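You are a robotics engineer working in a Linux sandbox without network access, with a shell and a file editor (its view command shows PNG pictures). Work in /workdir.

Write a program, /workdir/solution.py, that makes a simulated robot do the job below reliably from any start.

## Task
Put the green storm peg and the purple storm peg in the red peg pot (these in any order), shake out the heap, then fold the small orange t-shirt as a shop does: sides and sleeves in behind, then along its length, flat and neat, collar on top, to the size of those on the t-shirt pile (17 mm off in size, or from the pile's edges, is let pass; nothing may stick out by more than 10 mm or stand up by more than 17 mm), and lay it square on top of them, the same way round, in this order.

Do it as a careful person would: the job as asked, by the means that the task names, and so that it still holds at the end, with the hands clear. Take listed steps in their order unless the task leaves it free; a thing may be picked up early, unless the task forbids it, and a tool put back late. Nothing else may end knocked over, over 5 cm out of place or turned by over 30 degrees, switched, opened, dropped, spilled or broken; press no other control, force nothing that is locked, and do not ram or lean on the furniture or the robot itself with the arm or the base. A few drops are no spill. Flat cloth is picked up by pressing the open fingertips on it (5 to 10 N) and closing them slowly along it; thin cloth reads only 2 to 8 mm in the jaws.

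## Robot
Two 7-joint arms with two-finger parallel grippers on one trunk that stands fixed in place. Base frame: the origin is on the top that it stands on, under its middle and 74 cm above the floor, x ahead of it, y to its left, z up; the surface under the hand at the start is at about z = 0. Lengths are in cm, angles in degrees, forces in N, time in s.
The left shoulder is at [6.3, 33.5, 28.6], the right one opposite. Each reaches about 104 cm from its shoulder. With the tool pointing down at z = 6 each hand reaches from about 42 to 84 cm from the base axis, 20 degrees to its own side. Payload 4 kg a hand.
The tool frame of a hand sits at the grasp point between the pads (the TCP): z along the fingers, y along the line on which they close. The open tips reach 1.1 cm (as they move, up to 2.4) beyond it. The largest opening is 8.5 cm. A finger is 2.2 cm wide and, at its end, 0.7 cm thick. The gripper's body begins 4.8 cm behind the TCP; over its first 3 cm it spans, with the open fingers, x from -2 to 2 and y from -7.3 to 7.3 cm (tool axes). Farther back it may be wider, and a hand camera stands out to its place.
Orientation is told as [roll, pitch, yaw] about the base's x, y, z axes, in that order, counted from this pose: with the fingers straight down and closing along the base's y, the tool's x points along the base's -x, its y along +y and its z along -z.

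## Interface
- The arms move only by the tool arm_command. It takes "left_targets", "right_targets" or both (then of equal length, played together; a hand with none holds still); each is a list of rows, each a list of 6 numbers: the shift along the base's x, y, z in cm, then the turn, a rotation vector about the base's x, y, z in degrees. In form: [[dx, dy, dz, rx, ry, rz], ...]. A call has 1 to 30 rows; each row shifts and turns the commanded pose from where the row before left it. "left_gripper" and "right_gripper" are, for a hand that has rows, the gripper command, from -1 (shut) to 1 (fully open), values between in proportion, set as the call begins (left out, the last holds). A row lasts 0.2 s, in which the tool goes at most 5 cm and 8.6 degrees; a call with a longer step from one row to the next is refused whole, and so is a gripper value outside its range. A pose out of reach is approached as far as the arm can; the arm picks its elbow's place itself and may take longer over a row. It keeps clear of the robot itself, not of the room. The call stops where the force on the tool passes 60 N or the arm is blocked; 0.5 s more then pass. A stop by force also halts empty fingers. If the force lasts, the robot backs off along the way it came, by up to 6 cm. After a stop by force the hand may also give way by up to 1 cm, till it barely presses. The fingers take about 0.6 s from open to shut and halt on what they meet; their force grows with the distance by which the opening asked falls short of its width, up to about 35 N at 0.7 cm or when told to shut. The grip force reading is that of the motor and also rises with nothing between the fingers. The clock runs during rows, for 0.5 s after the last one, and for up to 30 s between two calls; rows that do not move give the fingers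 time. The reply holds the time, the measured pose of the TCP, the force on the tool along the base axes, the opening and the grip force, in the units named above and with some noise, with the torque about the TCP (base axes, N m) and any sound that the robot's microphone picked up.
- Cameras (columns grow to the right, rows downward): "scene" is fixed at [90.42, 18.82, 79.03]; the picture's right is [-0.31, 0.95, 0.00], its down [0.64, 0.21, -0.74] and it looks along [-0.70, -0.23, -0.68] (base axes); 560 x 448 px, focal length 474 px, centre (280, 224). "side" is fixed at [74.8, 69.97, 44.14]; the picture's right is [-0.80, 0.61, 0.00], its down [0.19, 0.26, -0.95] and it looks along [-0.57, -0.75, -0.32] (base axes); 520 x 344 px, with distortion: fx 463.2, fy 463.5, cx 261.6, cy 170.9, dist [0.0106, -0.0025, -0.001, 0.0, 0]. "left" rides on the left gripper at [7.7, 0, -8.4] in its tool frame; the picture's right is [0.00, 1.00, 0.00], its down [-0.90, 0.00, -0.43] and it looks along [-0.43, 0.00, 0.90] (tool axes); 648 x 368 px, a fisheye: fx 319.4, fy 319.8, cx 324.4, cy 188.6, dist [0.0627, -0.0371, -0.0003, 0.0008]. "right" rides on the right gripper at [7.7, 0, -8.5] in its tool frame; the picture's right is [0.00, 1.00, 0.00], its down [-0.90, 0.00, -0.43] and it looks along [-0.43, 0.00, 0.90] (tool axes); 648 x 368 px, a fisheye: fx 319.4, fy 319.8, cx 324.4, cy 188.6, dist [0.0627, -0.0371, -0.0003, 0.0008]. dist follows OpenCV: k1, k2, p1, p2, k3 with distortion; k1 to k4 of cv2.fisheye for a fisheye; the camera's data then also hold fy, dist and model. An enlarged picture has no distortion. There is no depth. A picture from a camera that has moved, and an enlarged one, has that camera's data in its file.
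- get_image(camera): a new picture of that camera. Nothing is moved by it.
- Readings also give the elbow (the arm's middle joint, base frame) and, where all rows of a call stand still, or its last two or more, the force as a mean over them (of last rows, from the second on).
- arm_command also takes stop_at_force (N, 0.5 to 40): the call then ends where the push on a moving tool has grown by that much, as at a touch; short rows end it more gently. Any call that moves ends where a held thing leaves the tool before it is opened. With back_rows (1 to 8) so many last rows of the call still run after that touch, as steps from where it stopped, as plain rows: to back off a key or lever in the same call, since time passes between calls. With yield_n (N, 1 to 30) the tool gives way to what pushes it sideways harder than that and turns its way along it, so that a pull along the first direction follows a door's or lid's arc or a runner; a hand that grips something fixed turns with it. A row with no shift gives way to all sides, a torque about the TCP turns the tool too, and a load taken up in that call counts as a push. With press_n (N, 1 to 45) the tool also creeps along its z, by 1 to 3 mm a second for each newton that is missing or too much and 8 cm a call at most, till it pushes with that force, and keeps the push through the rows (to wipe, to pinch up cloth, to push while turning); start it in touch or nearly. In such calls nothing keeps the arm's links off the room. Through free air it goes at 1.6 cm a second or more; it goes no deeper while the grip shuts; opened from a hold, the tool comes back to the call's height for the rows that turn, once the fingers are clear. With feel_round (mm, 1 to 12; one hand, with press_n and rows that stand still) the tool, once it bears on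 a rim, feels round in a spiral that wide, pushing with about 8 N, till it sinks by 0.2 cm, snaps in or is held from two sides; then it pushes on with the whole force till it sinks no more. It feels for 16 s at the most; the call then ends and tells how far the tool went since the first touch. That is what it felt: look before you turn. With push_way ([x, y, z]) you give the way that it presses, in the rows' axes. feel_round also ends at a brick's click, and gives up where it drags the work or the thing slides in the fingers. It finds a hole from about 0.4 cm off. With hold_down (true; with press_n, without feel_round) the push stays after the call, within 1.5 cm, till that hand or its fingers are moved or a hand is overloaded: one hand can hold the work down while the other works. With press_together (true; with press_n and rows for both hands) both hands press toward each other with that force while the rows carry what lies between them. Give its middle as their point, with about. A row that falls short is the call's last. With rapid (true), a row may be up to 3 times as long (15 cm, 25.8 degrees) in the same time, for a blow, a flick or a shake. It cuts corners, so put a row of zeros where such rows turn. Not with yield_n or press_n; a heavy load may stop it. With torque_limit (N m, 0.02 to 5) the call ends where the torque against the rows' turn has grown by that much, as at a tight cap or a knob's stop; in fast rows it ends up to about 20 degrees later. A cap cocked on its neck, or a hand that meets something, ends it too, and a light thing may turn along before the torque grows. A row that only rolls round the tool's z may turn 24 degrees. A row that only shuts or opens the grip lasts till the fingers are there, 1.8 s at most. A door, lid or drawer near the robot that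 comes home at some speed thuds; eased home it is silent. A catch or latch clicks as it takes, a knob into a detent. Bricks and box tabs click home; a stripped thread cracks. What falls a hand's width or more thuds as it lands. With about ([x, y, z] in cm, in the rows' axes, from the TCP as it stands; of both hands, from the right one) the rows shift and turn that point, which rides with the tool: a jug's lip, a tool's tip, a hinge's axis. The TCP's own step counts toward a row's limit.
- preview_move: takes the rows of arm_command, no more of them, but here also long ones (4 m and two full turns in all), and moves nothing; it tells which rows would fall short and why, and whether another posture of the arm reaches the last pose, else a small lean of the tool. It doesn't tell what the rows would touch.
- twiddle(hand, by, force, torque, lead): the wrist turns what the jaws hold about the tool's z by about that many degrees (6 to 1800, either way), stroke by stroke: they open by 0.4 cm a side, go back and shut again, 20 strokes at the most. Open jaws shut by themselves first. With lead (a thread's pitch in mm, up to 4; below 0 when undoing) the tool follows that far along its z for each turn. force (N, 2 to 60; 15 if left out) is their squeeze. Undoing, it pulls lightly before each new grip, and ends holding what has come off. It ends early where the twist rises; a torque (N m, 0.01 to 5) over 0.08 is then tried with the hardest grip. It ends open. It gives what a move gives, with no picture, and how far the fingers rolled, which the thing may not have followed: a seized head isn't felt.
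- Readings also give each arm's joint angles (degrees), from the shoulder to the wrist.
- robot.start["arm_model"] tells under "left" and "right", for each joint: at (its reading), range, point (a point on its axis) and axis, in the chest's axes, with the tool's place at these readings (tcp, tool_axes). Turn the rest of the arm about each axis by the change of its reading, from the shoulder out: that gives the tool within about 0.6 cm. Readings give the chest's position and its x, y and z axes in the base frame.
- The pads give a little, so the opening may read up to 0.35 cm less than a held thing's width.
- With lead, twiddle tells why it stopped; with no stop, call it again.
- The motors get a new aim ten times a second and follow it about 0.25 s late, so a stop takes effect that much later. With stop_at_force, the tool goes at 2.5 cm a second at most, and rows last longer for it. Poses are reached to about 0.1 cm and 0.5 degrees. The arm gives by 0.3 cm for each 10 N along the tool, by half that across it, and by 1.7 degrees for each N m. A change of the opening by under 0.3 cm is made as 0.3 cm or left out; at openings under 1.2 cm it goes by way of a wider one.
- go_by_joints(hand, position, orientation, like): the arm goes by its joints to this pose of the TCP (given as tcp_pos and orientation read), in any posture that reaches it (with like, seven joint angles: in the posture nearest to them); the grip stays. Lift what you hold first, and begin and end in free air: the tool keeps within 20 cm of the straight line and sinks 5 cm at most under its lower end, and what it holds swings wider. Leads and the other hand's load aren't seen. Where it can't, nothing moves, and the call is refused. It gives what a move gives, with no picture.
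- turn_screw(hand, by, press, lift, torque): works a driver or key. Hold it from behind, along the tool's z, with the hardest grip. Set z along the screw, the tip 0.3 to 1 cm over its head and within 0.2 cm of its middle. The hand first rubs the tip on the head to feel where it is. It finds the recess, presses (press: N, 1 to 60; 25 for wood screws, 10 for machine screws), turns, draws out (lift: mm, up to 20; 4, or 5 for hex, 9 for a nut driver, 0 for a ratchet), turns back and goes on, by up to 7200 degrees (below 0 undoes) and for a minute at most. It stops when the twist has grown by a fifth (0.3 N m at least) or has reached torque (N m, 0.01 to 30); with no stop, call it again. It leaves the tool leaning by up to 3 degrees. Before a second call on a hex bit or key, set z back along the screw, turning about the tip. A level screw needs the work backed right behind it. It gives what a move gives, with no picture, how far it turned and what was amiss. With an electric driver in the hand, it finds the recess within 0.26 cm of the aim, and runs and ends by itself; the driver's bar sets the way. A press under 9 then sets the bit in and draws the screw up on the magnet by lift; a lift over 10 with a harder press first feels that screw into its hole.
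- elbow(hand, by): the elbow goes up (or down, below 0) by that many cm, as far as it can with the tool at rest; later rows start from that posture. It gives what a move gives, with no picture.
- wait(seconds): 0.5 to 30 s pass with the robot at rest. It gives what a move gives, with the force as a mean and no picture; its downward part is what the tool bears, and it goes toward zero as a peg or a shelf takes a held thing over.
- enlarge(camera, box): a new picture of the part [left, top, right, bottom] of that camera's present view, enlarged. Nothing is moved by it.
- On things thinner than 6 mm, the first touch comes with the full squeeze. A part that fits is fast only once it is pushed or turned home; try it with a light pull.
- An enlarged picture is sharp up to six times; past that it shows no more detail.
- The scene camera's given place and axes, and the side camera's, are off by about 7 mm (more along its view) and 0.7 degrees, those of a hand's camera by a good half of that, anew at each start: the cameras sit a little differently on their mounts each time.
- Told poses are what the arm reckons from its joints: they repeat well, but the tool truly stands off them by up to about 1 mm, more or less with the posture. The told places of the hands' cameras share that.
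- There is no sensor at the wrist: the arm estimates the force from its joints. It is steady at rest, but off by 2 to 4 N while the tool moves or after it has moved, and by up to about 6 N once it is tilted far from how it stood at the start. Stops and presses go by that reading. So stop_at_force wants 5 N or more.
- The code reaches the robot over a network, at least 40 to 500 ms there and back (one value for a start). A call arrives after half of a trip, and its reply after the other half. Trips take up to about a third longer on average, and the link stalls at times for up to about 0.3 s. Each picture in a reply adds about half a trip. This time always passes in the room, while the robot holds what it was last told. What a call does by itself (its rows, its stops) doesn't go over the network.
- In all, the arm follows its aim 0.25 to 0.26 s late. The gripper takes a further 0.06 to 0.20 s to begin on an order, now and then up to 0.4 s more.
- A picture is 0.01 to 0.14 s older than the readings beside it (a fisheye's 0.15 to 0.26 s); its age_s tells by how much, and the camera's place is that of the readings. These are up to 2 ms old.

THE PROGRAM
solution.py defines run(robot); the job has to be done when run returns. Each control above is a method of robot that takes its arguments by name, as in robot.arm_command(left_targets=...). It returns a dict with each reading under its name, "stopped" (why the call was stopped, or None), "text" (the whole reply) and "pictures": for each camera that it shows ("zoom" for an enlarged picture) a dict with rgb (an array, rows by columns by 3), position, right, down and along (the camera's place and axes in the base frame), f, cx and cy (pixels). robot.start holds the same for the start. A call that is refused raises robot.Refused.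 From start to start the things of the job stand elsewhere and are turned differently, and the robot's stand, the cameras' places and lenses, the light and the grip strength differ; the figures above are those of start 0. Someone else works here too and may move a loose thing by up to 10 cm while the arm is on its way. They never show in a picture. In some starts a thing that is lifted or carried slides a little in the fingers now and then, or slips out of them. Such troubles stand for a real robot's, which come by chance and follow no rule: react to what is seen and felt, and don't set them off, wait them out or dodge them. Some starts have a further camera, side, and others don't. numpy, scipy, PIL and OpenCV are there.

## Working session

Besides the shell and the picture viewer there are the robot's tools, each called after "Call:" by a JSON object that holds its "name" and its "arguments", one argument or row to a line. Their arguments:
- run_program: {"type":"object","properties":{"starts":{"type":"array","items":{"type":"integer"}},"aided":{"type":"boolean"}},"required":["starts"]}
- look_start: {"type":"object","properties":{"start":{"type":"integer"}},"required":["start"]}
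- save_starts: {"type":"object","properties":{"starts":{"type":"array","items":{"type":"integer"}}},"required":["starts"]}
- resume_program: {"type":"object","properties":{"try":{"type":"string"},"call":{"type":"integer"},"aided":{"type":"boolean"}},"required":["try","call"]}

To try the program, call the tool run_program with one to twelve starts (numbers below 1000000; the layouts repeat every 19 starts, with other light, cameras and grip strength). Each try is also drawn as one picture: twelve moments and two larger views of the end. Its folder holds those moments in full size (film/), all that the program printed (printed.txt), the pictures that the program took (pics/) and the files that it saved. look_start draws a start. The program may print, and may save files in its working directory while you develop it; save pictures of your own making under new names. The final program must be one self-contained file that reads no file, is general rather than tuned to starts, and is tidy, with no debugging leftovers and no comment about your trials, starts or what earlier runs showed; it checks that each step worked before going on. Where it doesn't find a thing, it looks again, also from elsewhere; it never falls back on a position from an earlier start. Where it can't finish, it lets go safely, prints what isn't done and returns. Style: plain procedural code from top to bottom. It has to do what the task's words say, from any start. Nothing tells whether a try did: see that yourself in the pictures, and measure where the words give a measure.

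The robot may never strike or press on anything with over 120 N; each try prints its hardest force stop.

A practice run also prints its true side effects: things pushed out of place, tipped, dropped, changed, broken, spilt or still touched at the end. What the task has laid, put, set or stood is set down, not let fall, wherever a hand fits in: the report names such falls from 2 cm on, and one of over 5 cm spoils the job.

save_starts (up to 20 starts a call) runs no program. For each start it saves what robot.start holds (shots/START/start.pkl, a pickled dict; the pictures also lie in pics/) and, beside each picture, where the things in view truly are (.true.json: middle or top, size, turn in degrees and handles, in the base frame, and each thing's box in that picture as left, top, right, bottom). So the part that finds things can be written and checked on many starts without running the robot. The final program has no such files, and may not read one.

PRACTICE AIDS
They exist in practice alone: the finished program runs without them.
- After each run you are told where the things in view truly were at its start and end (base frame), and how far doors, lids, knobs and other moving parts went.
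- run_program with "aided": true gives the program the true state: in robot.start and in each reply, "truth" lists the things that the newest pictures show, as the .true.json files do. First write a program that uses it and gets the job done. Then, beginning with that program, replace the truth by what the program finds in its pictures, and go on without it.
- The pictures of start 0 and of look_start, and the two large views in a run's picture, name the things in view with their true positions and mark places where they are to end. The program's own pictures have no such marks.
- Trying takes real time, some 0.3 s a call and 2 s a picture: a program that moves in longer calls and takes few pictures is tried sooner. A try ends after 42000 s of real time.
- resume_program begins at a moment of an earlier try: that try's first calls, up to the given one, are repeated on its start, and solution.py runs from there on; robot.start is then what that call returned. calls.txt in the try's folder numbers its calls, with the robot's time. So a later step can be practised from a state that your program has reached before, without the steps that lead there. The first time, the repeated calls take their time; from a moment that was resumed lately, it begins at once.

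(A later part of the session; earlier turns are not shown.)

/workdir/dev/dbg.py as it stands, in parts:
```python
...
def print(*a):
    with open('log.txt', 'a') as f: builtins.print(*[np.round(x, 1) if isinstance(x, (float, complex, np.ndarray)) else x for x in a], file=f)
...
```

View /workdir/v/a.png

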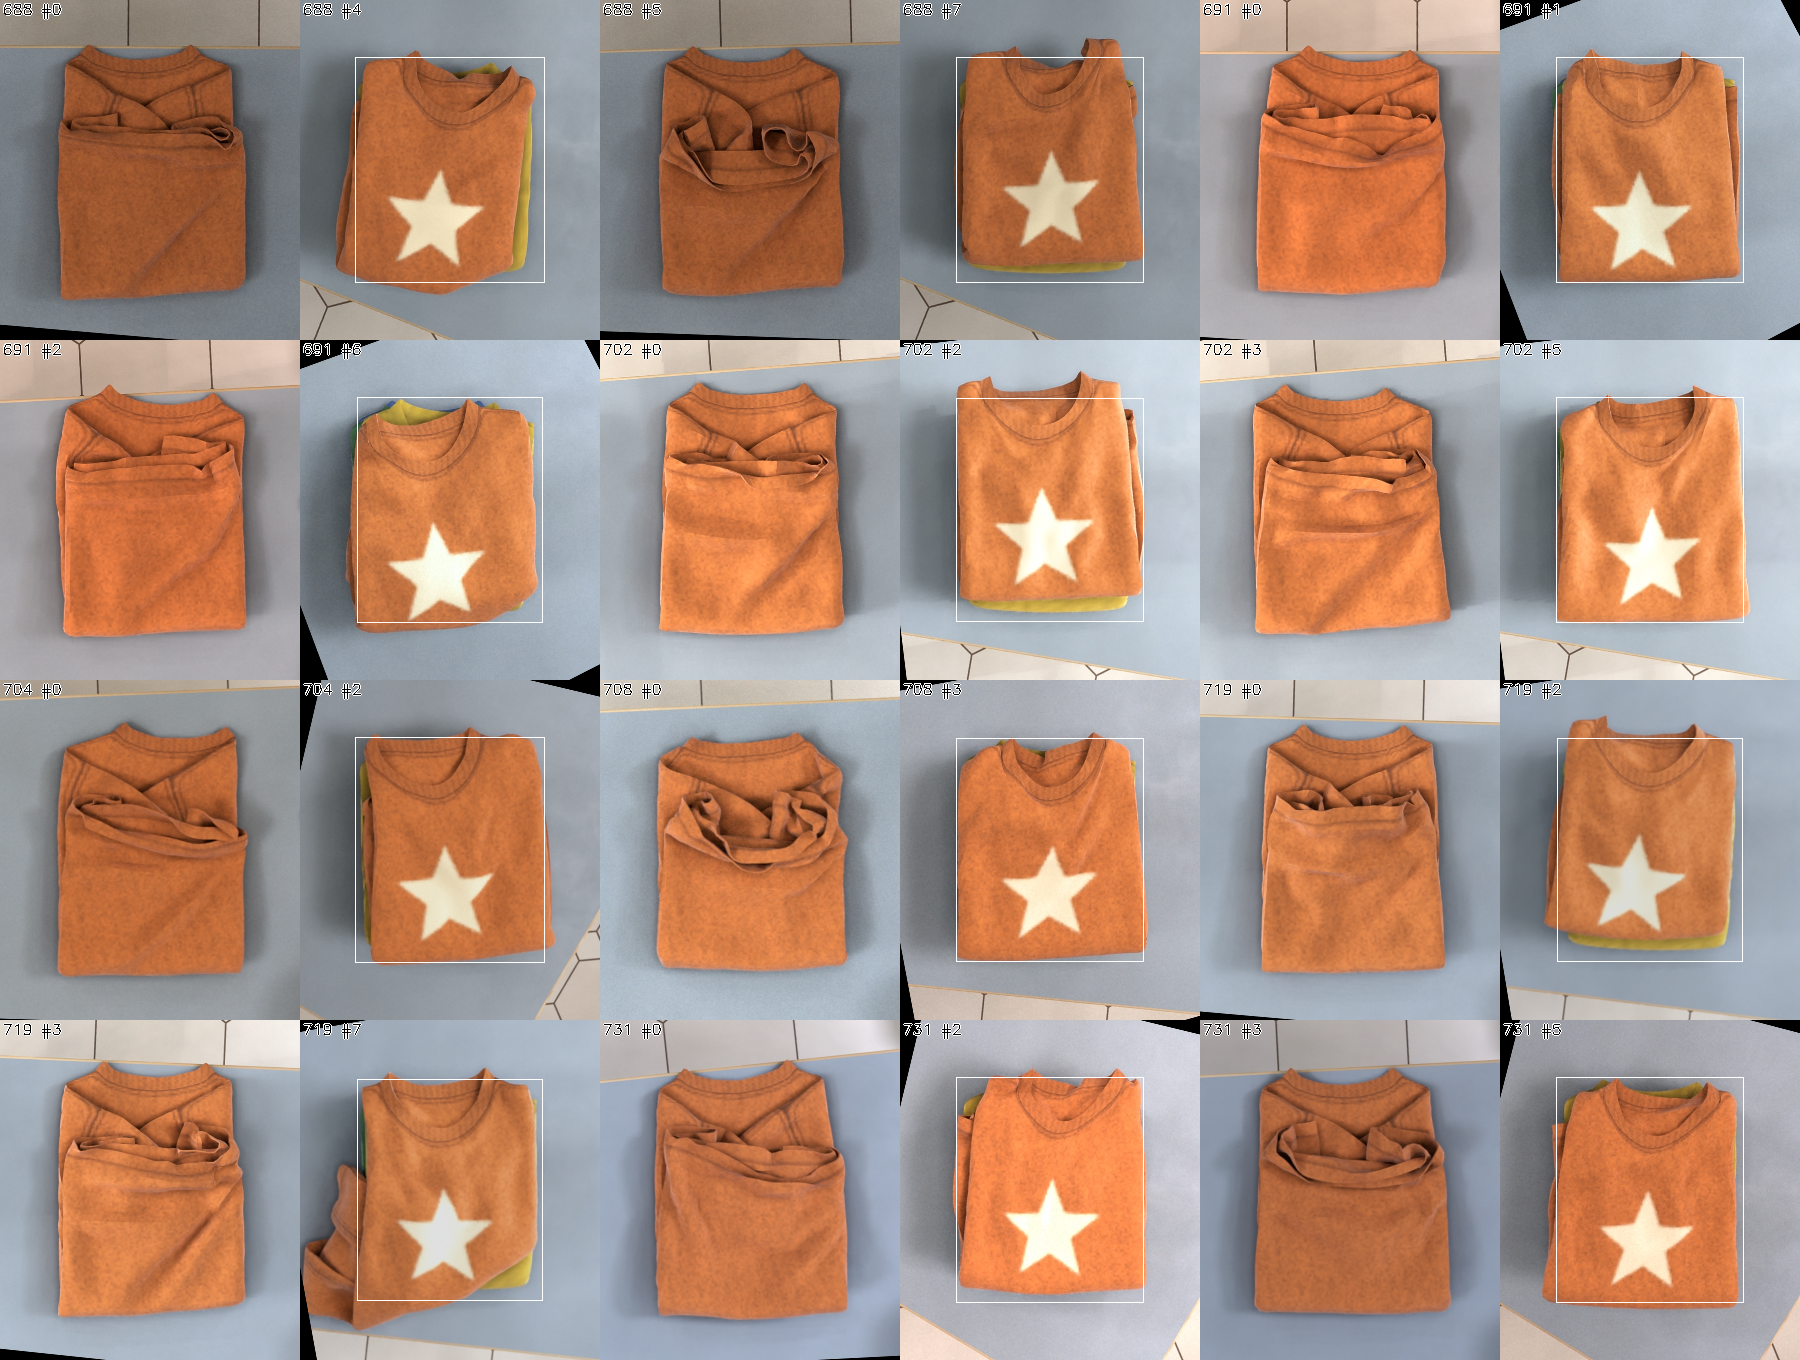

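View /workdir/v/b.png

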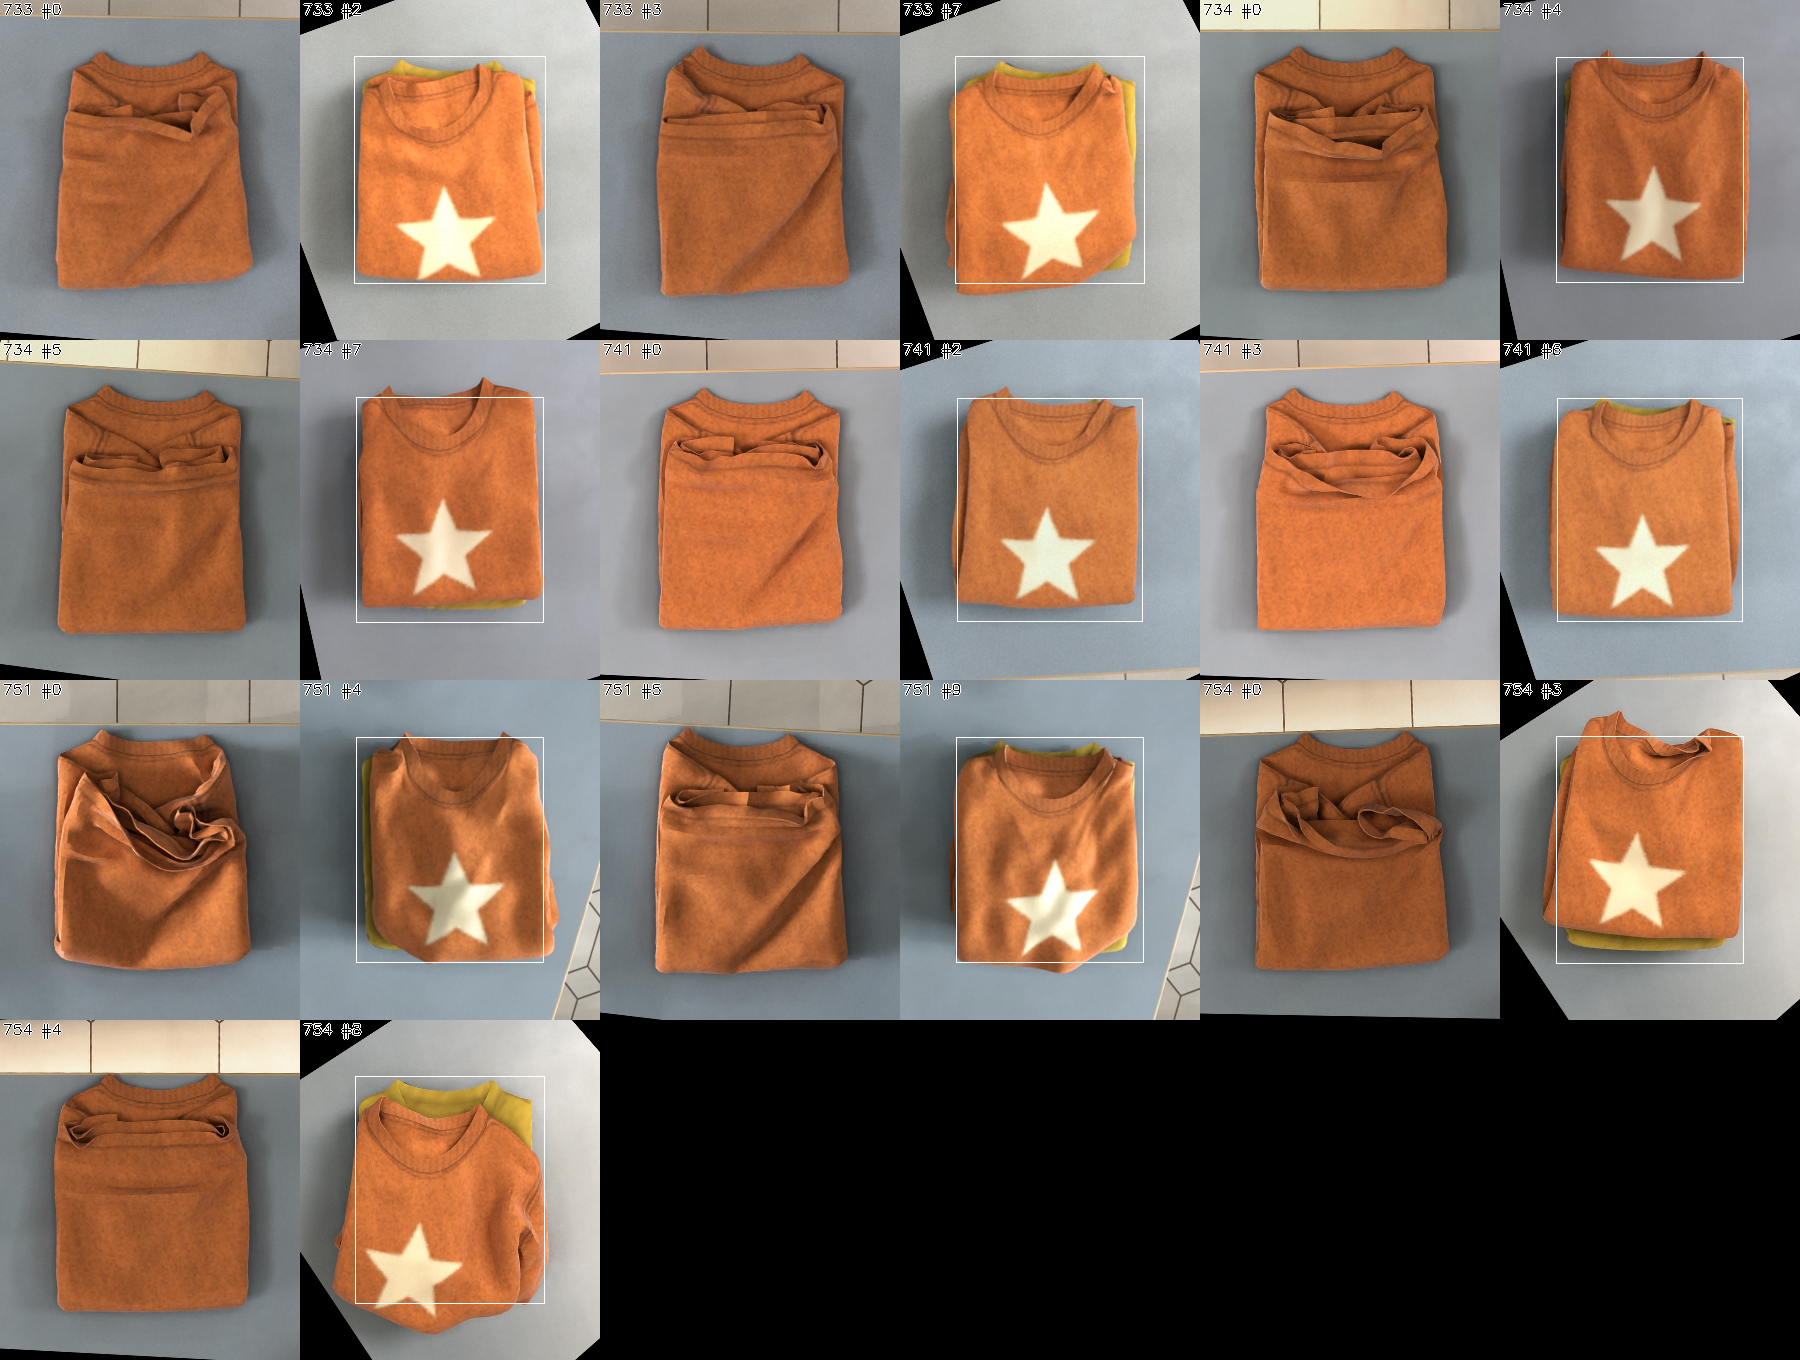

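```bash
cd /workdir; for d in runs/021_start*; do echo "== $d"; grep -E "^side|^bites|^hang" $d/log.txt | cut -c1-200; done | head -170
```

```text
== runs/021_start688
bites (-14+21.7j) (-42.1+15j) [8.4 8.2]
side -1 [8.8 8.5 8.1 8.  7.9 7.8 7.9]
bites (-13.9+20.1j) (-42.6+14.4j) [9.4 9.5]
side 1 [8.  8.3 8.4 8.6 8.9 8.9 9. ]
side -1 [9.  8.9 8.8 8.8 8.7 8.9 8.8]
hang 16.8 end (30.1+35.3j) lean 0.0
bites (-13.6+21.5j) (-42+15.5j) [8.4 8.3]
side -1 [8.4 8.2 8.1 8.3 8.3 8.3 8.2]
bites (-14.5+20.5j) (-41.9+14j) [9.6 8.8]
side 1 [8.6 8.9 9.1 8.9 8.9 8.8 8.6]
side -1 [9.2 9.  9.  9.1 9.1 8.9 8.8]
hang 16.6 end (30.5+35.3j) lean 0.0
== runs/021_start691
bites (-14.3+21.7j) (-42+14.4j) [8.3 8.2]
side -1 [8.8 8.6 8.3 8.  8.2 8.1 8.3]
bites (-14.3+22.1j) (-42.3+14.5j) [9.2 9. ]
side 1 [8.8 8.8 8.9 9.1 9.1 8.9 8.8]
side -1 [8.8 9.  8.9 8.9 9.1 8.9 9. ]
hang 17.0 end (26+50.9j) lean -2.9
bites (-13.9+21.9j) (-42.4+15.3j) [8.3 8.2]
side -1 [8.5 8.4 8.4 8.4 8.5 8.1 8.3]
bites (-14+22.3j) (-41.5+14.2j) [9.2 8.6]
side 1 [9.2 9.3 9.  9.1 8.8 8.3 8. ]
side -1 [9.4 9.4 9.4 9.4 9.4 9.2 9.2]
hang 17.2 end (25.9+51j) lean -3.0
== runs/021_start702
bites (-14+20j) (-42.4+14.5j) [8.4 8.2]
side -1 [8.8 8.6 8.5 8.4 8.3 8.1 7.8]
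bites (-13.9+21.9j) (-41.8+14.4j) [9.1 9.1]
side 1 [8.7 8.9 8.9 8.9 8.8 8.7 8.6]
side -1 [8.4 8.9 8.7 8.8 8.7 8.5 8.3]
hang 16.6 end (35.7+36.4j) lean 0.0
bites (-13.6+21.1j) (-41.9+15j) [8.3 8.2]
side -1 [8.4 8.3 8.2 8.1 7.8 7.7 7.3]
bites (-14.7+21.9j) (-41+14.5j) [9.5 9.4]
side 1 [9.2 9.5 9.5 9.3 8.9 8.4 8.2]
side -1 [8.6 9.1 9.5 9.5 9.2 9.2 8.9]
hang 16.7 end (35.8+37j) lean 0.0
== runs/021_start704
bites (-13.9+20.3j) (-40.5+13.2j) [8.4 8.2]
side -1 [8.8 8.9 8.6 8.  8.1 8.  7.7]
bites (-13.6+20.7j) (-41.7+14.4j) [9.1 9.5]
side 1 [9.1 9.  8.9 9.1 9.  8.9 8.7]
side -1 [8.8 9.  9.2 8.9 8.9 8.9 8.8]
hang 16.3 end (29.8+46.5j) lean 0.0
== runs/021_start708
bites (-13.8+21.7j) (-41.9+15j) [8.3 8.2]
side -1 [9.  8.  8.2 8.1 7.9 7.9 7.7]
bites (-14.3+22.5j) (-41.9+13.5j) [9.4 9.2]
side 1 [9.1 9.1 9.2 9.3 8.9 8.5 8.1]
side -1 [9.3 8.9 9.2 9.1 8.9 9.  8.9]
hang 17.2 end (34.4+41.8j) lean 0.0
== runs/021_start719
bites (-14+21.4j) (-41.5+14.4j) [8.2 8.1]
side -1 [8.5 8.5 8.3 8.1 7.8 7.7 7.5]
bites (-13.9+22.2j) (-41.7+14.6j) [9.1 9.3]
side 1 [8.6 8.8 8.8 8.8 8.8 8.4 7.8]
side -1 [8.4 8.8 8.8 8.6 8.4 8.3 8. ]
hang 16.6 end (29.5+50.3j) lean 0.0
bites (-13.6+20.9j) (-42.3+14.6j) [8.3 8.1]
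side -1 [8.  8.1 7.9 7.8 7.8 7.9 7.4]
bites (-13.8+22.2j) (-42.1+15.3j) [9.5 9.1]
side 1 [8.8 8.7 8.9 8.9 8.9 8.7 8.6]
side -1 [8.6 8.9 8.7 8.8 8.9 8.9 8.4]
hang 17.9 end (28.2+50.5j) lean 0.0
== runs/021_start731
bites (-13.4+21.2j) (-41.7+13.9j) [8.4 8.2]
side -1 [9.3 9.3 9.  8.6 8.3 8.1 8. ]
bites (-14+21.9j) (-42.4+14.1j) [8.6 9.2]
side 1 [8.5 8.7 8.8 8.9 9.  8.8 8.6]
side -1 [8.6 9.  9.1 9.  8.9 8.9 9.1]
hang 16.6 end (28.4+48.6j) lean 0.0
bites (-13.8+22j) (-41.9+15.7j) [8.4 8.2]
side -1 [8.7 8.9 8.8 8.8 8.7 8.6 8.6]
bites (-14.4+22.2j) (-41.7+13.8j) [8.9 8.5]
side 1 [9.1 9.2 9.1 9.3 9.3 9.3 9.1]
side -1 [8.4 9.1 9.3 9.3 9.2 9.  8.9]
hang 17.3 end (27.9+48.3j) lean 0.0
== runs/021_start733
bites (-13.8+21.9j) (-42+13j) [8.4 8.3]
side -1 [9.3 9.4 9.2 9.3 9.2 8.9 9.2]
bites (-14.2+21.9j) (-41.3+13.1j) [8.6 8.1]
side 1 [8.  8.5 8.9 9.2 9.1 9.  8.8]
side -1 [9.  9.2 9.1 9.2 9.  8.5 8.6]
hang 17.2 end (30.7+43.1j) lean 0.0
bites (-13.8+21.2j) (-41.9+15.3j) [8.5 8.4]
side -1 [8.8 8.7 8.5 8.6 8.6 8.3 8.1]
bites (-14.3+22.3j) (-41.5+14.1j) [9.4 9. ]
side 1 [9.1 9.2 9.2 9.3 9.3 9.2 9.2]
side -1 [9.1 9.4 9.2 9.3 9.3 8.9 8.6]
hang 17.5 end (30.5+43.3j) lean 0.0
== runs/021_start734
bites (-13.9+21.9j) (-42+14.2j) [8.4 8.3]
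side -1 [8.9 8.8 8.5 8.7 8.6 8.7 8.6]
bites (-14.2+21.9j) (-42.4+15.4j) [9.1 8.5]
side 1 [9.2 9.2 9.2 9.3 9.1 8.6 8.6]
side -1 [9.1 9.3 9.  8.7 8.7 8.4 8.2]
hang 17.4 end (30.3+42j) lean 0.0
bites (-13.8+22j) (-42.6+15.2j) [8.4 8.2]
side -1 [8.1 8.1 8.1 8.1 8.2 8.  7.6]
bites (-14.3+22.3j) (-42+14.3j) [9.7 9.1]
side 1 [8.8 9.  8.9 9.  8.8 8.4 8.3]
side -1 [9.  9.  8.9 9.  8.9 8.9 8.5]
hang 17.1 end (30.7+42.2j) lean 0.0
== runs/021_start741
bites (-13.2+20.5j) (-41.9+15.1j) [8.3 8.2]
side -1 [9.5 9.4 9.  9.  8.7 8.7 8.3]
bites (-13.5+21.5j) (-41.9+14.4j) [8.4 8.6]
side 1 [8.9 9.  9.  9.  8.9 8.5 8.1]
side -1 [8.7 9.1 9.  9.  9.  9.  8.7]
hang 17.5 end (31.6+47.1j) lean 0.0
bites (-13.7+21.6j) (-42.4+15.4j) [8.3 8.1]
side -1 [8.8 8.7 8.7 8.6 8.6 8.3 8.3]
bites (-14.7+22.3j) (-41.7+14j) [8.8 8.6]
side 1 [9.  9.2 9.2 9.  9.1 9.1 8.8]
side -1 [8.9 9.2 9.2 9.1 9.1 8.7 8.8]
hang 17.4 end (31.7+47.2j) lean 0.0
== runs/021_start751
bites (-14.3+22.3j) (-41.4+14j) [8.4 8.2]
side -1 [9.  9.2 8.8 8.6 8.  7.4 7.2]
bites (-13.9+21.4j) (-42.2+14.5j) [8.8 9.8]
side 1 [9.1 9.3 9.2 9.3 9.2 9.  8.8]
side -1 [8.6 9.1 9.2 9.1 9.  8.5 8.4]
hang 17.2 end (23.1+43.8j) lean -2.8
bites (-13.7+21.4j) (-42.1+15.5j) [8.4 8.2]
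side -1 [8.6 8.6 8.6 8.8 8.9 8.7 9. ]
bites (-14.6+20.4j) (-41.7+13.5j) [9.1 8.1]
side 1 [8.9 9.3 9.3 9.3 9.1 8.8 8.4]
side -1 [9.1 9.1 9.3 9.3 9.  8.7 8.8]
hang 17.5 end (22.8+44.1j) lean -3.7
== runs/021_start754
bites (-13.5+20.3j) (-42.1+14.2j) [8.4 8.2]
side -1 [8.7 8.7 8.5 8.4 8.4 8.4 8. ]
bites (-13.7+21.7j) (-42+14.3j) [9.1 8.9]
side 1 [9.1 9.2 9.1 9.2 9.1 8.8 8.4]
side -1 [8.9 9.2 9.1 9.  9.1 9.  8.7]
hang 17.3 end (23.6+52.2j) lean -9.5
bites (-13.9+21.2j) (-42+14.6j) [8.4 8.2]
side -1 [8.3 8.3 8.2 8.  8.2 8.5 8.3]
bites (-14.3+22j) (-42.6+13.9j) [9.6 8.8]
side 1 [9.  9.1 9.3 9.3 9.4 9.2 8.9]
side -1 [9.1 9.4 9.3 9.3 9.4 9.4 9. ]
hang 18.0 end (23+52.5j) lean -10.6
```

```bash
cd /workdir; grep -n "lay_on_pile" runs/021_start733/log.txt | cut -c1-260 | sed 's/ q\[[^]]*\]//g' | tail -32; cat dev/p1_arms.py
```

```text
216:195 lay_on_pile/carry_both/carry/move t 380.1 real 2826   L[38.4,7.7,29,270.9,-0.2,0.1] w0.71 F[-1,-1,1] R[38.6,-6.8,29.1,271,-0.3,15.0] w0.69 F[-1,2,0]
217:196 shelve_shirt/lay_on_pile/snap scene pot [26.8, -25.0] 0 pile [35.9, 43.1, 5.2] 85.0 own [[37.6, -2.7, 30.8], [37.2, 3.5, 29.4], [37.9, -5.5, 22.0], [37.8, 3.7, 22.1]] neck [39.6, 0.5, 28.7] open 0.1 top 31.3 
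219:197 lay_on_pile/carry_both/carry/move t 385.2 real 2911   L[49.5,48.8,24.6,265.9,0.1,-0.0] w0.71 F[-2,0,2] R[48.3,34.6,24.7,265.4,7.5,24.9] w0.69 F[1,0,1]
220:198 lay_on_pile/carry_both/carry/move t 388.9 real 2991   L[31.4,50.2,8,265.4,0.3,-0.1] w0.8 F[2,0,5] R[30.2,36.1,8.1,265.2,1.3,15.0] w0.69 F[1,2,2]
221:199 shelve_shirt/lay_on_pile/release/snap scene pot [26.8, -25.0] 0 pile [35.8, 43.1, 5.2] 85.0 own [[29.5, 40.4, 9.6], [30.0, 46.0, 8.0], [36.4, 36.5, 7.1], [37.5, 45.9, 7.4]] neck [32.2, 42.7, 8.6] open 0.2 top 10.5 
222:200 lay_on_pile/release/release/move t 393.4 real 3049   L[23.8,50.8,19.9,265.5,0.4,-0.1] w3.0 F[-2,-1,-1] R[22.7,36.7,19.8,265.3,1.2,15.0] w3.0 F[1,1,1]
223:201 shelve_shirt/lay_on_pile/move t 395.5 real 3051   L[31.8,50.3,29.8,265.1,0,0.0] w3.0 F[2,-1,0] R[30.7,36.1,29.7,265.3,2.5,18.8] w3.0 F[0,1,2]
224:202 shelve_shirt/lay_on_pile/glance/move t 398.4 real 3053   R[44,-0,35.1,230.1,0.1,0.2] w8.53 F[-1,2,0]
396:354 lay_on_pile/take_stock/glance/move t 710.7 real 5809   L[31.9,22,48,179.8,14.2,0.3] w8.53 F[-2,-1,1] R[31.9,-15,48.1,180.1,14,-0.3] w8.53 F[2,0,0]
397:355 lay_on_pile/take_stock/glance/swing_to t 716.8 real 5814   L[32,21.9,47.9,180.1,13.8,-0.1] w8.53 F[0,0,1]
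398:356 shelve_shirt/lay_on_pile/take_stock/picture left pot [26.8, -25.0] 0 own [[50.6, -1.0, 0.7], [50.0, 4.8, 1.1], [43.6, -3.9, 1.6], [45.8, 5.2, 1.0]] neck [54.8, 0.6, 0.2] open 0.3 top 3.8 
399:357 shelve_shirt/lay_on_pile/take_stock/picture right pot [26.8, -25.0] 0 own [[50.6, -1.0, 0.7], [50.0, 4.8, 1.1], [43.6, -3.9, 1.6], [45.8, 5.2, 1.0]] neck [54.8, 0.6, 0.2] open 0.3 top 3.8 
401:359 lay_on_pile/look/look/picture right pot [26.8, -25.0] 0 pile [35.9, 43.1, 5.2] 85.0 own [[50.6, -1.0, 0.7], [50.0, 4.8, 1.1], [43.6, -3.9, 1.6], [45.8, 5.2, 1.0]] neck [54.8, 0.6, 0.2] open 0.3 top 3.8 
402:360 shelve_shirt/lay_on_pile/look/snap scene pot [26.8, -25.0] 0 pile [35.9, 43.1, 5.2] 85.0 own [[50.6, -1.0, 0.7], [50.0, 4.8, 1.1], [43.6, -3.9, 1.6], [45.8, 5.2, 1.0]] neck [54.8, 0.6, 0.2] open 0.3 top 3.8 
404:361 lay_on_pile/close_ups/glance/move t 722.1 real 5820   R[43.9,4.5,35,179.9,7.5,-7.0] w8.53 F[0,0,0]
405:362 shelve_shirt/lay_on_pile/close_ups right pot [26.8, -25.0] 0 pile [35.9, 43.1, 5.2] 85.0 own [[50.6, -1.0, 0.7], [50.0, 4.8, 1.1], [43.6, -3.9, 1.6], [45.8, 5.2, 1.0]] neck [54.8, 0.6, 0.2] open 0.3 top 3.8 
406:363 lay_on_pile/close_ups/glance/move t 724.3 real 5822   R[35.9,-3.5,35.1,180.3,20.6,7.1] w8.53 F[2,1,0]
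407:364 shelve_shirt/lay_on_pile/close_ups right pot [26.8, -25.0] 0 pile [35.9, 43.1, 5.2] 85.0 own [[50.6, -1.0, 0.7], [50.0, 4.8, 1.1], [43.6, -3.9, 1.6], [45.8, 5.2, 1.0]] neck [54.8, 0.6, 0.2] open 0.3 top 3.8 
409:365 shelve_shirt/lay_on_pile/glance/move t 728.1 real 5826   L[36,16,30,230,-0.2,0.2] w8.53 F[-1,3,2] R[36,-12,30,250.1,0,0.0] w8.48 F[0,1,-2]
411:367 lay_on_pile/pinch/come_down/move t 731.7 real 5835   L[52.4,7.7,1.4,271,-4.1,-0.1] w4.63 F[0,1,1] R[52.5,-6.5,1.7,271.1,-4.3,15.2] w6.4 F[0,0,2]
412:368 shelve_shirt/lay_on_pile/pinch/come_down t 733.2 real 5856   L[52.3,7.7,0.3,271,-4,-0.1] w4.63 F[0,0,6] R[52.5,-6.3,0.9,271,-4.2,15.2] w6.4 F[-1,0,2]
413:369 shelve_shirt/lay_on_pile/pinch/come_down t 734.6 real 5882   L[52.3,7.7,0.2,271,-4.1,-0.2] w4.63 F[-1,1,9] R[52.4,-6.1,0.2,271.1,-4.3,15.2] w6.4 F[0,0,4]
414:370 shelve_shirt/lay_on_pile/pinch/come_down t 736.1 real 5915   L[52.3,7.7,0.2,271,-4.1,-0.2] w4.63 F[-1,1,9] R[52.5,-6,0,271.1,-4.3,15.2] w6.44 F[-1,-2,10]
415:371 shelve_shirt/lay_on_pile/pinch/grip t 738.5 real 5980   L[52.3,7.6,0.3,271,-4,-0.2] w0.48 F[-4,0,12] R[52.5,-6,0.9,270.9,-4,15.3] w0.64 F[-3,1,11]
416:372 lay_on_pile/carry_both/carry/move t 742.8 real 6065   L[40.2,7.6,29.2,270.6,0.1,0.0] w0.43 F[0,0,-2] R[40.4,-6.8,29.2,270.6,-0.4,14.9] w0.6 F[-1,3,1]
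417:373 shelve_shirt/lay_on_pile/snap scene pot [26.8, -25.0] 0 pile [35.9, 43.1, 5.2] 85.0 own [[39.8, -1.6, 29.4], [34.6, -12.6, 12.1], [39.8, -3.9, 22.3], [38.4, 5.1, 24.2]] neck [41.4, -0.1, 29.3] open 0.1 top 31.7 
419:374 lay_on_pile/carry_both/carry/move t 747.2 real 6145   L[49.4,49.1,24.8,266.2,0.1,0.1] w0.43 F[-1,1,-1] R[48.5,34.8,24.9,265.7,7.1,25.2] w0.6 F[-1,2,0]
420:375 lay_on_pile/carry_both/carry/move t 750.9 real 6226   L[31,50.3,7.9,265.3,-0.3,-0.2] w0.43 F[0,0,1] R[30.1,36.3,8.2,266,1.6,15.0] w0.6 F[2,1,3]
421:376 shelve_shirt/lay_on_pile/release/snap scene pot [26.8, -25.0] 0 pile [35.9, 43.1, 5.2] 85.0 own [[29.7, 41.6, 8.2], [43.8, 33.1, 1.7], [35.7, 38.5, 7.8], [35.2, 47.6, 6.7]] neck [31.7, 42.8, 8.7] open 0.2 top 10.9 
422:377 lay_on_pile/release/release/move t 755.4 real 6298   L[23.6,50.8,19.9,265.3,-0.2,-0.1] w3.04 F[-4,-1,-2] R[22.5,36.7,19.9,265.9,1.4,14.9] w3.0 F[0,0,-1]
423:378 shelve_shirt/lay_on_pile/move t 756.6 real 6299   L[31.6,50.2,29.9,265.3,-0.2,0.0] w3.04 F[-1,-1,0] R[30.5,36.1,29.9,265.9,2.4,18.5] w3.0 F[-1,1,-1]
424:379 shelve_shirt/lay_on_pile/glance/move t 758.8 real 6301   R[44,0,35.1,230,0.4,-0.0] w8.53 F[0,1,0]
"""Pegs into their pot; then a heaped t-shirt is shaken out, folded and laid on the pile.

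Lengths are in cm, angles in degrees. Points and directions on the table are complex numbers x + iy.
"""
from contextlib import suppress
from functools import partial
from itertools import combinations

import cv2
import numpy as np
from scipy import ndimage, optimize
from scipy.spatial import cKDTree
from scipy.spatial.transform import Rotation

HANDS = ("left", "right")
SIDE = {"left": 1, "right": -1}
OTHER = {"left": "right", "right": "left"}
SHOULDER = {"left": 6 + 33j, "right": 6 - 33j}
SHOULDER_Z, UPPER_ARM, FOREARM, HAND = 28.6, 42.1, 31.4, 33.3
TIP = 2.3  # the fingertips' reach beyond the TCP
DOWN = np.diag([-1.0, 1.0, -1.0])
OPEN = 8.5

readings = {}
mounts = {hand: np.zeros(6) for hand in HANDS}
table = {}


class Setback(Exception):
    """A step did not work."""


# ---------------------------------------------------------------- arms

def unit(v):
    return v / (abs(v) + 1e-9)


def turn(degrees):
    return np.exp(1j * np.radians(degrees))


def wrap(angle):
    return (angle + 180) % 360 - 180


def pose(point, z, yaw, lean=0j):
    """Where the fingertips are, the hand's yaw, and the way and angle that the fingers lean."""
    return np.array([point.real, point.imag, z, yaw, lean.real, lean.imag])


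def spot(p):
    return p[0] + 1j * p[1]


def raised(p, by):
    return p + [0, 0, by, 0, 0, 0]


def tool_axes(p):
    lean = Rotation.from_rotvec([p[5], -p[4], 0], degrees=True)
    return (lean * Rotation.from_euler("z", p[3], degrees=True)).as_matrix() @ DOWN


def tcp(p):
    return p[:3] - TIP * tool_axes(p)[:, 2]


def easy_yaw(hand, point):
    """The yaw at which the last joint is in the middle of its range."""
    return 180 + np.angle(point - SHOULDER[hand], deg=True)


def pose_of(hand):
    axes = Rotation.from_euler("xyz", readings[hand + "_orientation"], degrees=True).as_matrix() @ DOWN
    along = axes[:, 2]
    lean = unit(spot(along)) * np.degrees(np.arctan2(abs(spot(along)), -along[2]))
    level = Rotation.from_rotvec([-lean.imag, lean.real, 0], degrees=True).as_matrix() @ axes @ DOWN
    tip = readings[hand + "_tcp_pos"] + TIP * along
    about = easy_yaw(hand, spot(tip - HAND * along)) - SIDE[hand] * readings[hand + "_joint angles"][6]
    return pose(spot(tip), tip[2], about + wrap(np.angle(spot(level[:, 0]), deg=True) - about), lean)


def leaned(hand, p, way=None, most=60):
    """The pose, leaned along a way as little as the arm needs to get there; None if that does not help."""
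    way = unit(spot(p) - SHOULDER[hand]) if way is None else way
    leans = spot(p[4:]) + way * np.array(sorted(range(-most, most + 1), key=abs))
    out, down = leans / (abs(leans) + 1e-9) * np.sin(np.radians(abs(leans))), np.cos(np.radians(abs(leans)))
    level, height = spot(p) - HAND * out - SHOULDER[hand], p[2] + HAND * down - SHOULDER_Z
    far = np.hypot(abs(level), height)
    bend = np.arccos(np.clip((FOREARM ** 2 + far ** 2 - UPPER_ARM ** 2) / (2 * FOREARM * far), -1, 1))
    rise = np.arctan2(height, abs(level)) - bend
    wrist = np.cos(rise) * (out / unit(level)).real - np.sin(rise) * down
    good = (far > 26) & (far < 71) & (abs(level) > 14) & (wrist > np.cos(np.radians(111)))
    return pose(spot(p), p[2], p[3], leans[good.argmax()]) if good.any() else None


def within_reach(hand, p):
    better = leaned(hand, p)
    return p if better is None else better


def note(reply):
    readings.update({k: v for k, v in reply.items() if k != "pictures"})
    return reply


def jaws(width):
    return float(np.clip(2 * width / OPEN - 1, -1, 1))


def row_between(a, b):
    rotation = Rotation.from_matrix(tool_axes(b) @ tool_axes(a).T).as_rotvec(degrees=True)
    return [float(v) for v in np.r_[tcp(b) - tcp(a), rotation]]


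def move(robot, ways, widths=None, step=4.4, twist=8.2, **options):
    """Take each hand through its poses, all hands in step. True if no stop cut that short."""
    last = {h: pose_of(h) for h in ways}
    wished = dict(last)
    rows = {h: [] for h in ways}
    legs = len(next(iter(ways.values())))
    for leg, pace in enumerate(np.broadcast_to(step, legs)):
        lines = {h: np.array([last[h]] + [within_reach(h, p) for p in np.linspace(wished[h], ways[h][leg], 9)[1:]]) for h in ways}
        shifts = np.diff(list(lines.values()), axis=1)
        effort = np.maximum(np.linalg.norm(shifts[..., :3], axis=2) / pace, np.linalg.norm(shifts[..., 3:], axis=2) / twist)
        clock = np.r_[0, np.cumsum(effort.max(0) + 1e-6)]
        ticks = np.linspace(0, clock[-1], int(np.ceil(clock[-1])) + 1)
        for h, line in lines.items():
            line = np.array([np.interp(ticks, clock, column) for column in line.T]).T
            rows[h] += [row_between(a, b) for a, b in zip(line, line[1:])]
            last[h], wished[h] = line[-1], ways[h][leg]
    for first in range(0, len(rows[h]), 30):
        call = {h + "_targets": r[first:first + 30] for h, r in rows.items()}
        call.update({h + "_gripper": jaws(w) for h, w in (widths or {}).items()})
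        if note(robot.arm_command(**call, **options))["stopped"]:
            return False
    return True


def arrived(goals, within=1.0):
    return all(np.linalg.norm(pose_of(h)[:3] - p[:3]) < within for h, p in goals.items())


def grip(robot, hands, width, rows=1, **options):
    call = {h + "_targets": [[0.0] * 6] * rows for h in hands}
    call.update({h + "_gripper": jaws(width) for h in hands})
    note(robot.arm_command(**call, **options))


def swing_to(robot, hand, p):
    """Go by joints, into the arm's ordinary posture."""
    angles = Rotation.from_matrix(tool_axes(p) @ DOWN).as_euler("xyz", degrees=True)
    with suppress(robot.Refused):
        note(robot.go_by_joints(hand=hand, position=tcp(p).tolist(), orientation=angles.tolist(), like=[0, 10, 0, 85, 0, 70, 0]))


def yaws_for(hand, points, closings, others=()):
    """Yaws that close the jaws along these directions at these points, easy on the wrist and with room for the camera."""
    points = np.array(points)
    yaws = np.degrees(np.unwrap(np.angle(closings))) - 90
    obstacles = np.array([0j, *SHOULDER.values(), *others])

    def cost(choice):
        room = abs((points - 8 * turn(choice))[:, None] - obstacles).min()
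        return abs(choice - easy_yaw(hand, points)).max() + 25 * max(0, 13 - room)

    return min((yaws + 180 * k for k in range(-1, 5)), key=cost)
```

```bash
cd /workdir/dev; cat p2_see.py; nproc; free -g
```

```text
# ---------------------------------------------------------------- cameras

PX = 5  # pixels per cm in views from above
CORNER = -4 - 62j
GRID = CORNER + (np.arange(78 * PX)[:, None] + 1j * np.arange(140 * PX)) / PX

# Hue range, least saturation.
ORANGE, YELLOW, RED = (6, 17, 105), (19, 34, 100), (168, 185, 100)
PEGS = {"green": (45, 82, 65), "purple": (122, 160, 55)}


def remounted(cam, fix):
    axes = np.array([cam["right"], cam["down"], cam["along"]])
    right, down, along = Rotation.from_rotvec(fix[3:], degrees=True).as_matrix() @ axes
    return dict(cam, position=cam["position"] + fix[:3] @ axes, right=right, down=down, along=along)


def picture(robot, hand):
    return remounted(robot.get_image(camera=hand)["pictures"][hand], mounts[hand])


def lens(cam, angle):
    if "dist" not in cam:
        return np.tan(angle) / (angle + 1e-9)
    return 1 + sum(k * angle ** (2 * n + 2) for n, k in enumerate(cam["dist"]))


def project(cam, points, z):
    d = np.stack([points.real, points.imag, np.full(points.shape, z)], -1) - cam["position"]
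    off = d @ cam["right"] + 1j * (d @ cam["down"])
    angle = np.arctan2(abs(off), d @ cam["along"])
    off = unit(off) * np.where(angle < 1.3, angle * lens(cam, angle), 99)
    return np.float32(cam["cx"] + cam["f"] * off.real), np.float32(cam["cy"] + cam.get("fy", cam["f"]) * off.imag)


def rays(cam, pixels):
    off = (pixels[:, 0] - cam["cx"]) / cam["f"] + 1j * (pixels[:, 1] - cam["cy"]) / cam["fy"]
    angle = abs(off)
    for _ in range(6):
        angle = abs(off) / lens(cam, angle)
    off = unit(off) * np.sin(angle)
    return np.c_[off.real, off.imag, np.cos(angle)] @ np.array([cam["right"], cam["down"], cam["along"]])


def from_above(cam, z):
    """The picture redrawn as a map of the level z."""
    return cv2.remap(cam["rgb"], *project(cam, GRID, z), cv2.INTER_LINEAR)


def ray_gap(a, b, in_a, in_b):
    """By what angle the rays of matched pixels in two pictures miss each other."""
    line = b["position"] - a["position"]
    ray_b = rays(b, in_b)
    across_a, across_b = np.cross(line, rays(a, in_a)), np.cross(line, ray_b)
    return np.degrees((across_a * ray_b).sum(1) / np.sqrt((across_a ** 2 + across_b ** 2).sum(1)))


def calibrate(views):
    """Find how the hand cameras sit on their mounts, from features that several views share."""
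    sift = cv2.SIFT_create(contrastThreshold=0.015)
    features = []
    for _, cam in views:
        grey = cv2.cvtColor(cam["rgb"], cv2.COLOR_RGB2GRAY)
        points, looks = sift.detectAndCompute(grey[:len(grey) * 2 // 3 - 10], None)  # above the fingers
        features.append((np.array([p.pt for p in points]), looks))
    pairs = []
    for i, j in combinations(range(len(views)), 2):
        if min(len(features[i][0]), len(features[j][0])) < 10:
            continue
        best = cv2.BFMatcher().knnMatch(features[i][1], features[j][1], k=2)
        best = [a for a, b in best if a.distance < 0.8 * b.distance]
        in_i, in_j = features[i][0][[m.queryIdx for m in best]], features[j][0][[m.trainIdx for m in best]]
        near = abs(ray_gap(views[i][1], views[j][1], in_i, in_j)) < 1.5
        pairs.append((i, j, in_i[near], in_j[near]))

    def gaps(fixes):
        cams = [remounted(cam, fixes[:6] if hand == "left" else fixes[6:]) for hand, cam in views]
        return np.concatenate([ray_gap(cams[i], cams[j], a, b) for i, j, a, b in pairs] + [0.1 * fixes] * 6)

    fixes = np.zeros(12)
    for scale in (0.5, 0.1):
        fixes = optimize.least_squares(gaps, fixes, loss="cauchy", f_scale=scale).x
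    mounts.update(left=fixes[:6], right=fixes[6:])


# ---------------------------------------------------------------- shapes

def disc(radius):
    return cv2.getStructuringElement(cv2.MORPH_ELLIPSE, (2 * int(radius * PX) + 1,) * 2)


def grown(mask, radius):
    return cv2.dilate(np.uint8(mask), disc(radius)) > 0


def closed(mask, radius):
    return cv2.morphologyEx(np.uint8(mask), cv2.MORPH_CLOSE, disc(radius)) > 0


def coloured(view, colour):
    low, high, saturation = colour
    h, s, v = cv2.split(cv2.cvtColor(view, cv2.COLOR_RGB2HSV).astype(np.int16))
    return ((h - low) % 180 <= high - low) & (s > saturation) & (v > 20)


def blob(mask, thinnest):
    """The largest patch that is somewhere at least so thick, without its holes."""
    count, labels, stats, _ = cv2.connectedComponentsWithStats(cv2.morphologyEx(np.uint8(mask), cv2.MORPH_OPEN, disc(thinnest / 2)))
    core = labels == 1 + stats[1:, cv2.CC_STAT_AREA].argmax() if count > 1 else labels > 0
    return ndimage.binary_fill_holes(mask & grown(core, thinnest * 0.6))


def area(mask):
    return mask.sum() / PX ** 2


def evenly(corners, gap=0.5):
    """Points at even gaps along a closed line."""
    line = np.r_[corners, corners[0]]
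    gone = np.r_[0, np.cumsum(abs(np.diff(line)))]
    return np.interp(np.linspace(0, gone[-1], round(gone[-1] / gap), endpoint=False), gone, line)


def course(line):
    return unit(np.roll(line, -1) - np.roll(line, 1))


def outline(mask):
    """The mask's border, anticlockwise."""
    border = max(cv2.findContours(np.uint8(mask), cv2.RETR_EXTERNAL, cv2.CHAIN_APPROX_NONE)[0], key=len)[:, 0]
    line = ndimage.gaussian_filter1d(GRID[border[:, 1], border[:, 0]], 1.5, mode="wrap")
    line = line if (line.conj() * np.roll(line, -1)).imag.sum() > 0 else line[::-1]
    return evenly(line - 0.5j / PX * course(line))


def flat(points):
    return np.c_[points.real, points.imag]


def box(points):
    """Middle, long direction, length and width of the least rectangle round the points."""
    (x, y), (a, b), angle = cv2.minAreaRect(np.float32(flat(points)))
    return x + 1j * y, turn(angle + 90 * (a < b)), max(a, b), min(a, b)


def align(shape, points, weights):
    """The origin and heading that lay the shape's points best on their partners."""
    a, b = np.average(shape, weights=weights), np.average(points, weights=weights)
    heading = unit((weights * (points - b) * (shape - a).conj()).sum())
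    return b - heading * a, heading


def fit(shape, border, origin, heading):
    """Lay a shape's outline on a border, heeding the parts that match; gives origin, heading and each point's miss."""
    tree = cKDTree(flat(border))
    for scale in np.geomspace(3, 0.5, 40):
        miss, nearest = tree.query(flat(origin + heading * shape))
        origin, heading = align(shape, border[nearest], 1 / (1 + (miss / scale) ** 2) ** 2)
    return origin, heading, miss


# ---------------------------------------------------------------- things

POT_RIM, POT_RADIUS, PILE_TOP = 6.4, 5.1, 6.3


def find_table_edge(cam):
    profile = np.median(from_above(cam, 0)[:, abs(GRID[0].imag - 8) < 22], axis=1)
    change = np.linalg.norm(profile[4:] - profile[:-4], axis=1)
    x = GRID[2:-2, 0].real
    return x[((change > 14) & (x > 48)).argmax()] + 0.3


def find_tray_side(cam, pot):
    """How far to the left the pot and what it stands on reach."""
    view = from_above(cam, 0.8)
    tint = cv2.GaussianBlur(cv2.cvtColor(view, cv2.COLOR_RGB2LAB), (5, 5), 0)[..., 1:].astype(float)
    near = (abs(GRID - pot) < 30) & (GRID.real > 13) & (GRID.real < table["edge"] - 1) & ~grown(coloured(view, ORANGE), 1)
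    bare = np.median(tint[near & (GRID.imag > pot.imag)], axis=0)
    labels, _ = ndimage.label(cv2.morphologyEx(np.uint8(near & (np.linalg.norm(tint - bare, axis=-1) > 7)), cv2.MORPH_OPEN, disc(0.6)))
    tray = np.isin(labels, labels[abs(GRID - pot) < POT_RADIUS]) & (labels > 0)
    return np.max(GRID[tray].imag, initial=pot.imag + POT_RADIUS)


def find_pot(cam, region):
    """The middle of the pot, from the far half of its rim; on the near side the wall shows too."""
    points = GRID[blob(ndimage.binary_fill_holes(closed(coloured(from_above(cam, POT_RIM), RED) & region, 1.5)), 1.5)]
    if len(points) < 55 * PX ** 2:
        return None
    ways = unit(points.mean() - spot(cam["position"])) * turn(np.linspace(-100, 100, 25))
    extents = (points[:, None] / ways).real.max(0) - POT_RADIUS
    best = optimize.least_squares(lambda middle: flat(ways) @ middle - extents, flat(points).mean(0), loss="cauchy", f_scale=0.15)
    return spot(best.x) if np.median(abs(best.fun)) < 0.3 else None


def find_peg(name, cam, region):
    """Middle, long direction and length of what shows of a peg."""
    mask = blob(closed(coloured(from_above(cam, 1.5), PEGS[name]) & region, 0.9), 0.8)
    return box(GRID[mask])[:3] if 2 < area(mask) < 28 else None


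def find_pile(cam, region):
    """Middle of the pile's top shirt, the direction of its collar, its length and width."""
    mask = blob(coloured(from_above(cam, PILE_TOP - 0.8), YELLOW) & region, 3)
    if area(mask) < 300:
        return None
    middle, heading, length, width = box(outline(mask))
    own = (GRID[mask] - middle) / heading
    collar = np.sign((own.real < 2 - length / 2).sum() - (own.real > length / 2 - 2).sum())  # the neck leaves its end emptier
    return middle, heading * (collar or 1), length + 0.6, width + 0.6  # with the rounded rim


def find_cloth(cam, z=0.3):
    mask = blob(coloured(from_above(cam, z), ORANGE), 1.6)
    if area(mask) < 60:
        raise Setback("the shirt is not in view")
    return mask


def shows_print(cam, mask):
    return area(blob(mask & ~coloured(from_above(cam, 0.3), ORANGE), 1.5)) > 12


# The shirt's left half, from the middle of the neck to the middle of the hem; the collar points along +1.
HALF = np.array([-1.3, -1.1 + 3j, 5.3j, -0.9 + 6.4j, -4.5 + 13.8j, -11.2 + 24.6j, -19.1 + 19.4j, -17.9 + 16j, -43 + 15.2j, -43])
SLEEVE_TOP, SLEEVE_LOW, ARMPIT, HEM_CORNER = HALF[5:9]
LENGTH = 43
SHIRT = evenly(np.r_[HALF, HALF[-2:0:-1].conj()])


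def find_neck(border):
    """The border's point in the middle of the neck, the collar's direction, and by what angle the border's course differs there."""
    steps = np.arange(-26, 27)
    apart = course(border)[(np.arange(len(border))[:, None] + steps) % len(border)] / course(SHIRT)[steps]
    headings = unit(apart.mean(1))
    misfits = np.angle(apart / headings[:, None], deg=True).std(1)
    k = misfits.argmin()
    return k, headings[k], misfits[k]


2
               total        used        free      shared  buff/cache   available
Mem:               3           0           3           0           0           3
Swap:              0           0           0
```

```bash
cd /workdir/dev; cat > lays.py <<'E'
import re,glob,sys,numpy as np
def arr(s): return np.array([float(x) for x in s.replace(',',' ').split()])
def lays(runs):
    out=[]
    for run in runs:
      for d in sorted(glob.glob(f'/workdir/runs/{run}_start*')):
        L=open(d+'/log.txt').read().split('\n'); cur=None; nrel=0
        V=eval(L[0]) if L[0].startswith('{') else {}
        for l in L:
            if l.startswith('folded'):
                m=re.match(r'folded \((.*?)\) (\S+) (\S+) (\S+) pile \((.*?)\) (\S+) (\S+) (\S+)',l)
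                cur=dict(d=d,V=V,mid=complex(m[1]),head=np.exp(1j*np.radians(float(m[2]))),length=float(m[3]),width=float(m[4]),pile=complex(m[5]),collar=np.exp(1j*np.radians(float(m[6]))),size=float(m[7]),J=[]); out.append(cur)
            if cur is None: continue
            if l.startswith('ends'):
                cur['rel']=nrel; nrel+=1; cur['sh']=float(l.split()[1]); cur['ends']=l
            if l.startswith('JUDGE'):
                cur['J'].append((nrel,arr(re.search(r'beyond \[(.*?)\]',l)[1]),float(re.search(r'skew (\S+)',l)[1]),complex(l.split()[-1]))); nrel+=1
            P=re.findall(r'([LR])\[(.*?)\] w(\S+)',l)
            if 'lay_on_pile/pinch/come_down t' in l and len(P)==2: cur['down']=[(arr(p),float(w)) for _,p,w in P]
            if 'lay_on_pile/pinch/grip' in l and len(P)==2: cur['grip']=[(arr(p),float(w)) for _,p,w in P]
            if 'lay_on_pile/carry_both' in l and 'up' not in cur and len(P)==2: cur['up']=[(arr(p),float(w)) for _,p,w in P]
            if 'lay_on_pile/snap' in l and ' own ' in l: cur['hung']=np.array(eval(re.search(r'own (\[\[.*?\]\])',l)[1])); cur['neck']=eval(re.search(r'neck (\[.*?\])',l)[1])
            if 'lay_on_pile/close_ups right' in l and ' own ' in l: cur['flat']=np.array(eval(re.search(r'own (\[\[.*?\]\])',l)[1]))
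            if l.startswith('hang'): m=re.match(r'hang (\S+) end \((.*?)\)',l); cur['hang']=float(m[1]); cur['end']=complex(m[2])
    return [c for c in out if c['J']]
if __name__=='__main__':
    np.set_printoptions(precision=1,suppress=True,linewidth=250)
    for c in lays(sys.argv[1:]):
        loc=[((p[0]+1j*p[1]-c['mid'])/c['head']).real for p,w in c['down']]; w=np.array([w for p,w in c['down']])
        inner=np.array(loc)-w/2; e=((c['end']-c['pile'])/c['collar']).real
        print(c['d'][14:].replace('start',''),c['rel'],'len',c['length'],'sh',c['sh'],'inner',inner,'outer',inner+w,'gw',[w for p,w in c['grip']],[w for p,w in c['up']],'hemz',c['hung'][:2,2]-c['up'][0][0][2] if 'hung' in c else '', 'end %.1f'%e,'first',c['J'][0][1],'last',c['J'][-1][1],c['J'][-1][2])
E
python3 lays.py 019 021
```

```text
Traceback (most recent call last):
  File "/workdir/dev/lays.py", line 29, in <module>
    loc=[((p[0]+1j*p[1]-c['mid'])/c['head']).real for p,w in c['down']]; w=np.array([w for p,w in c['down']])
                                                             ~^^^^^^^^
KeyError: 'down'
```

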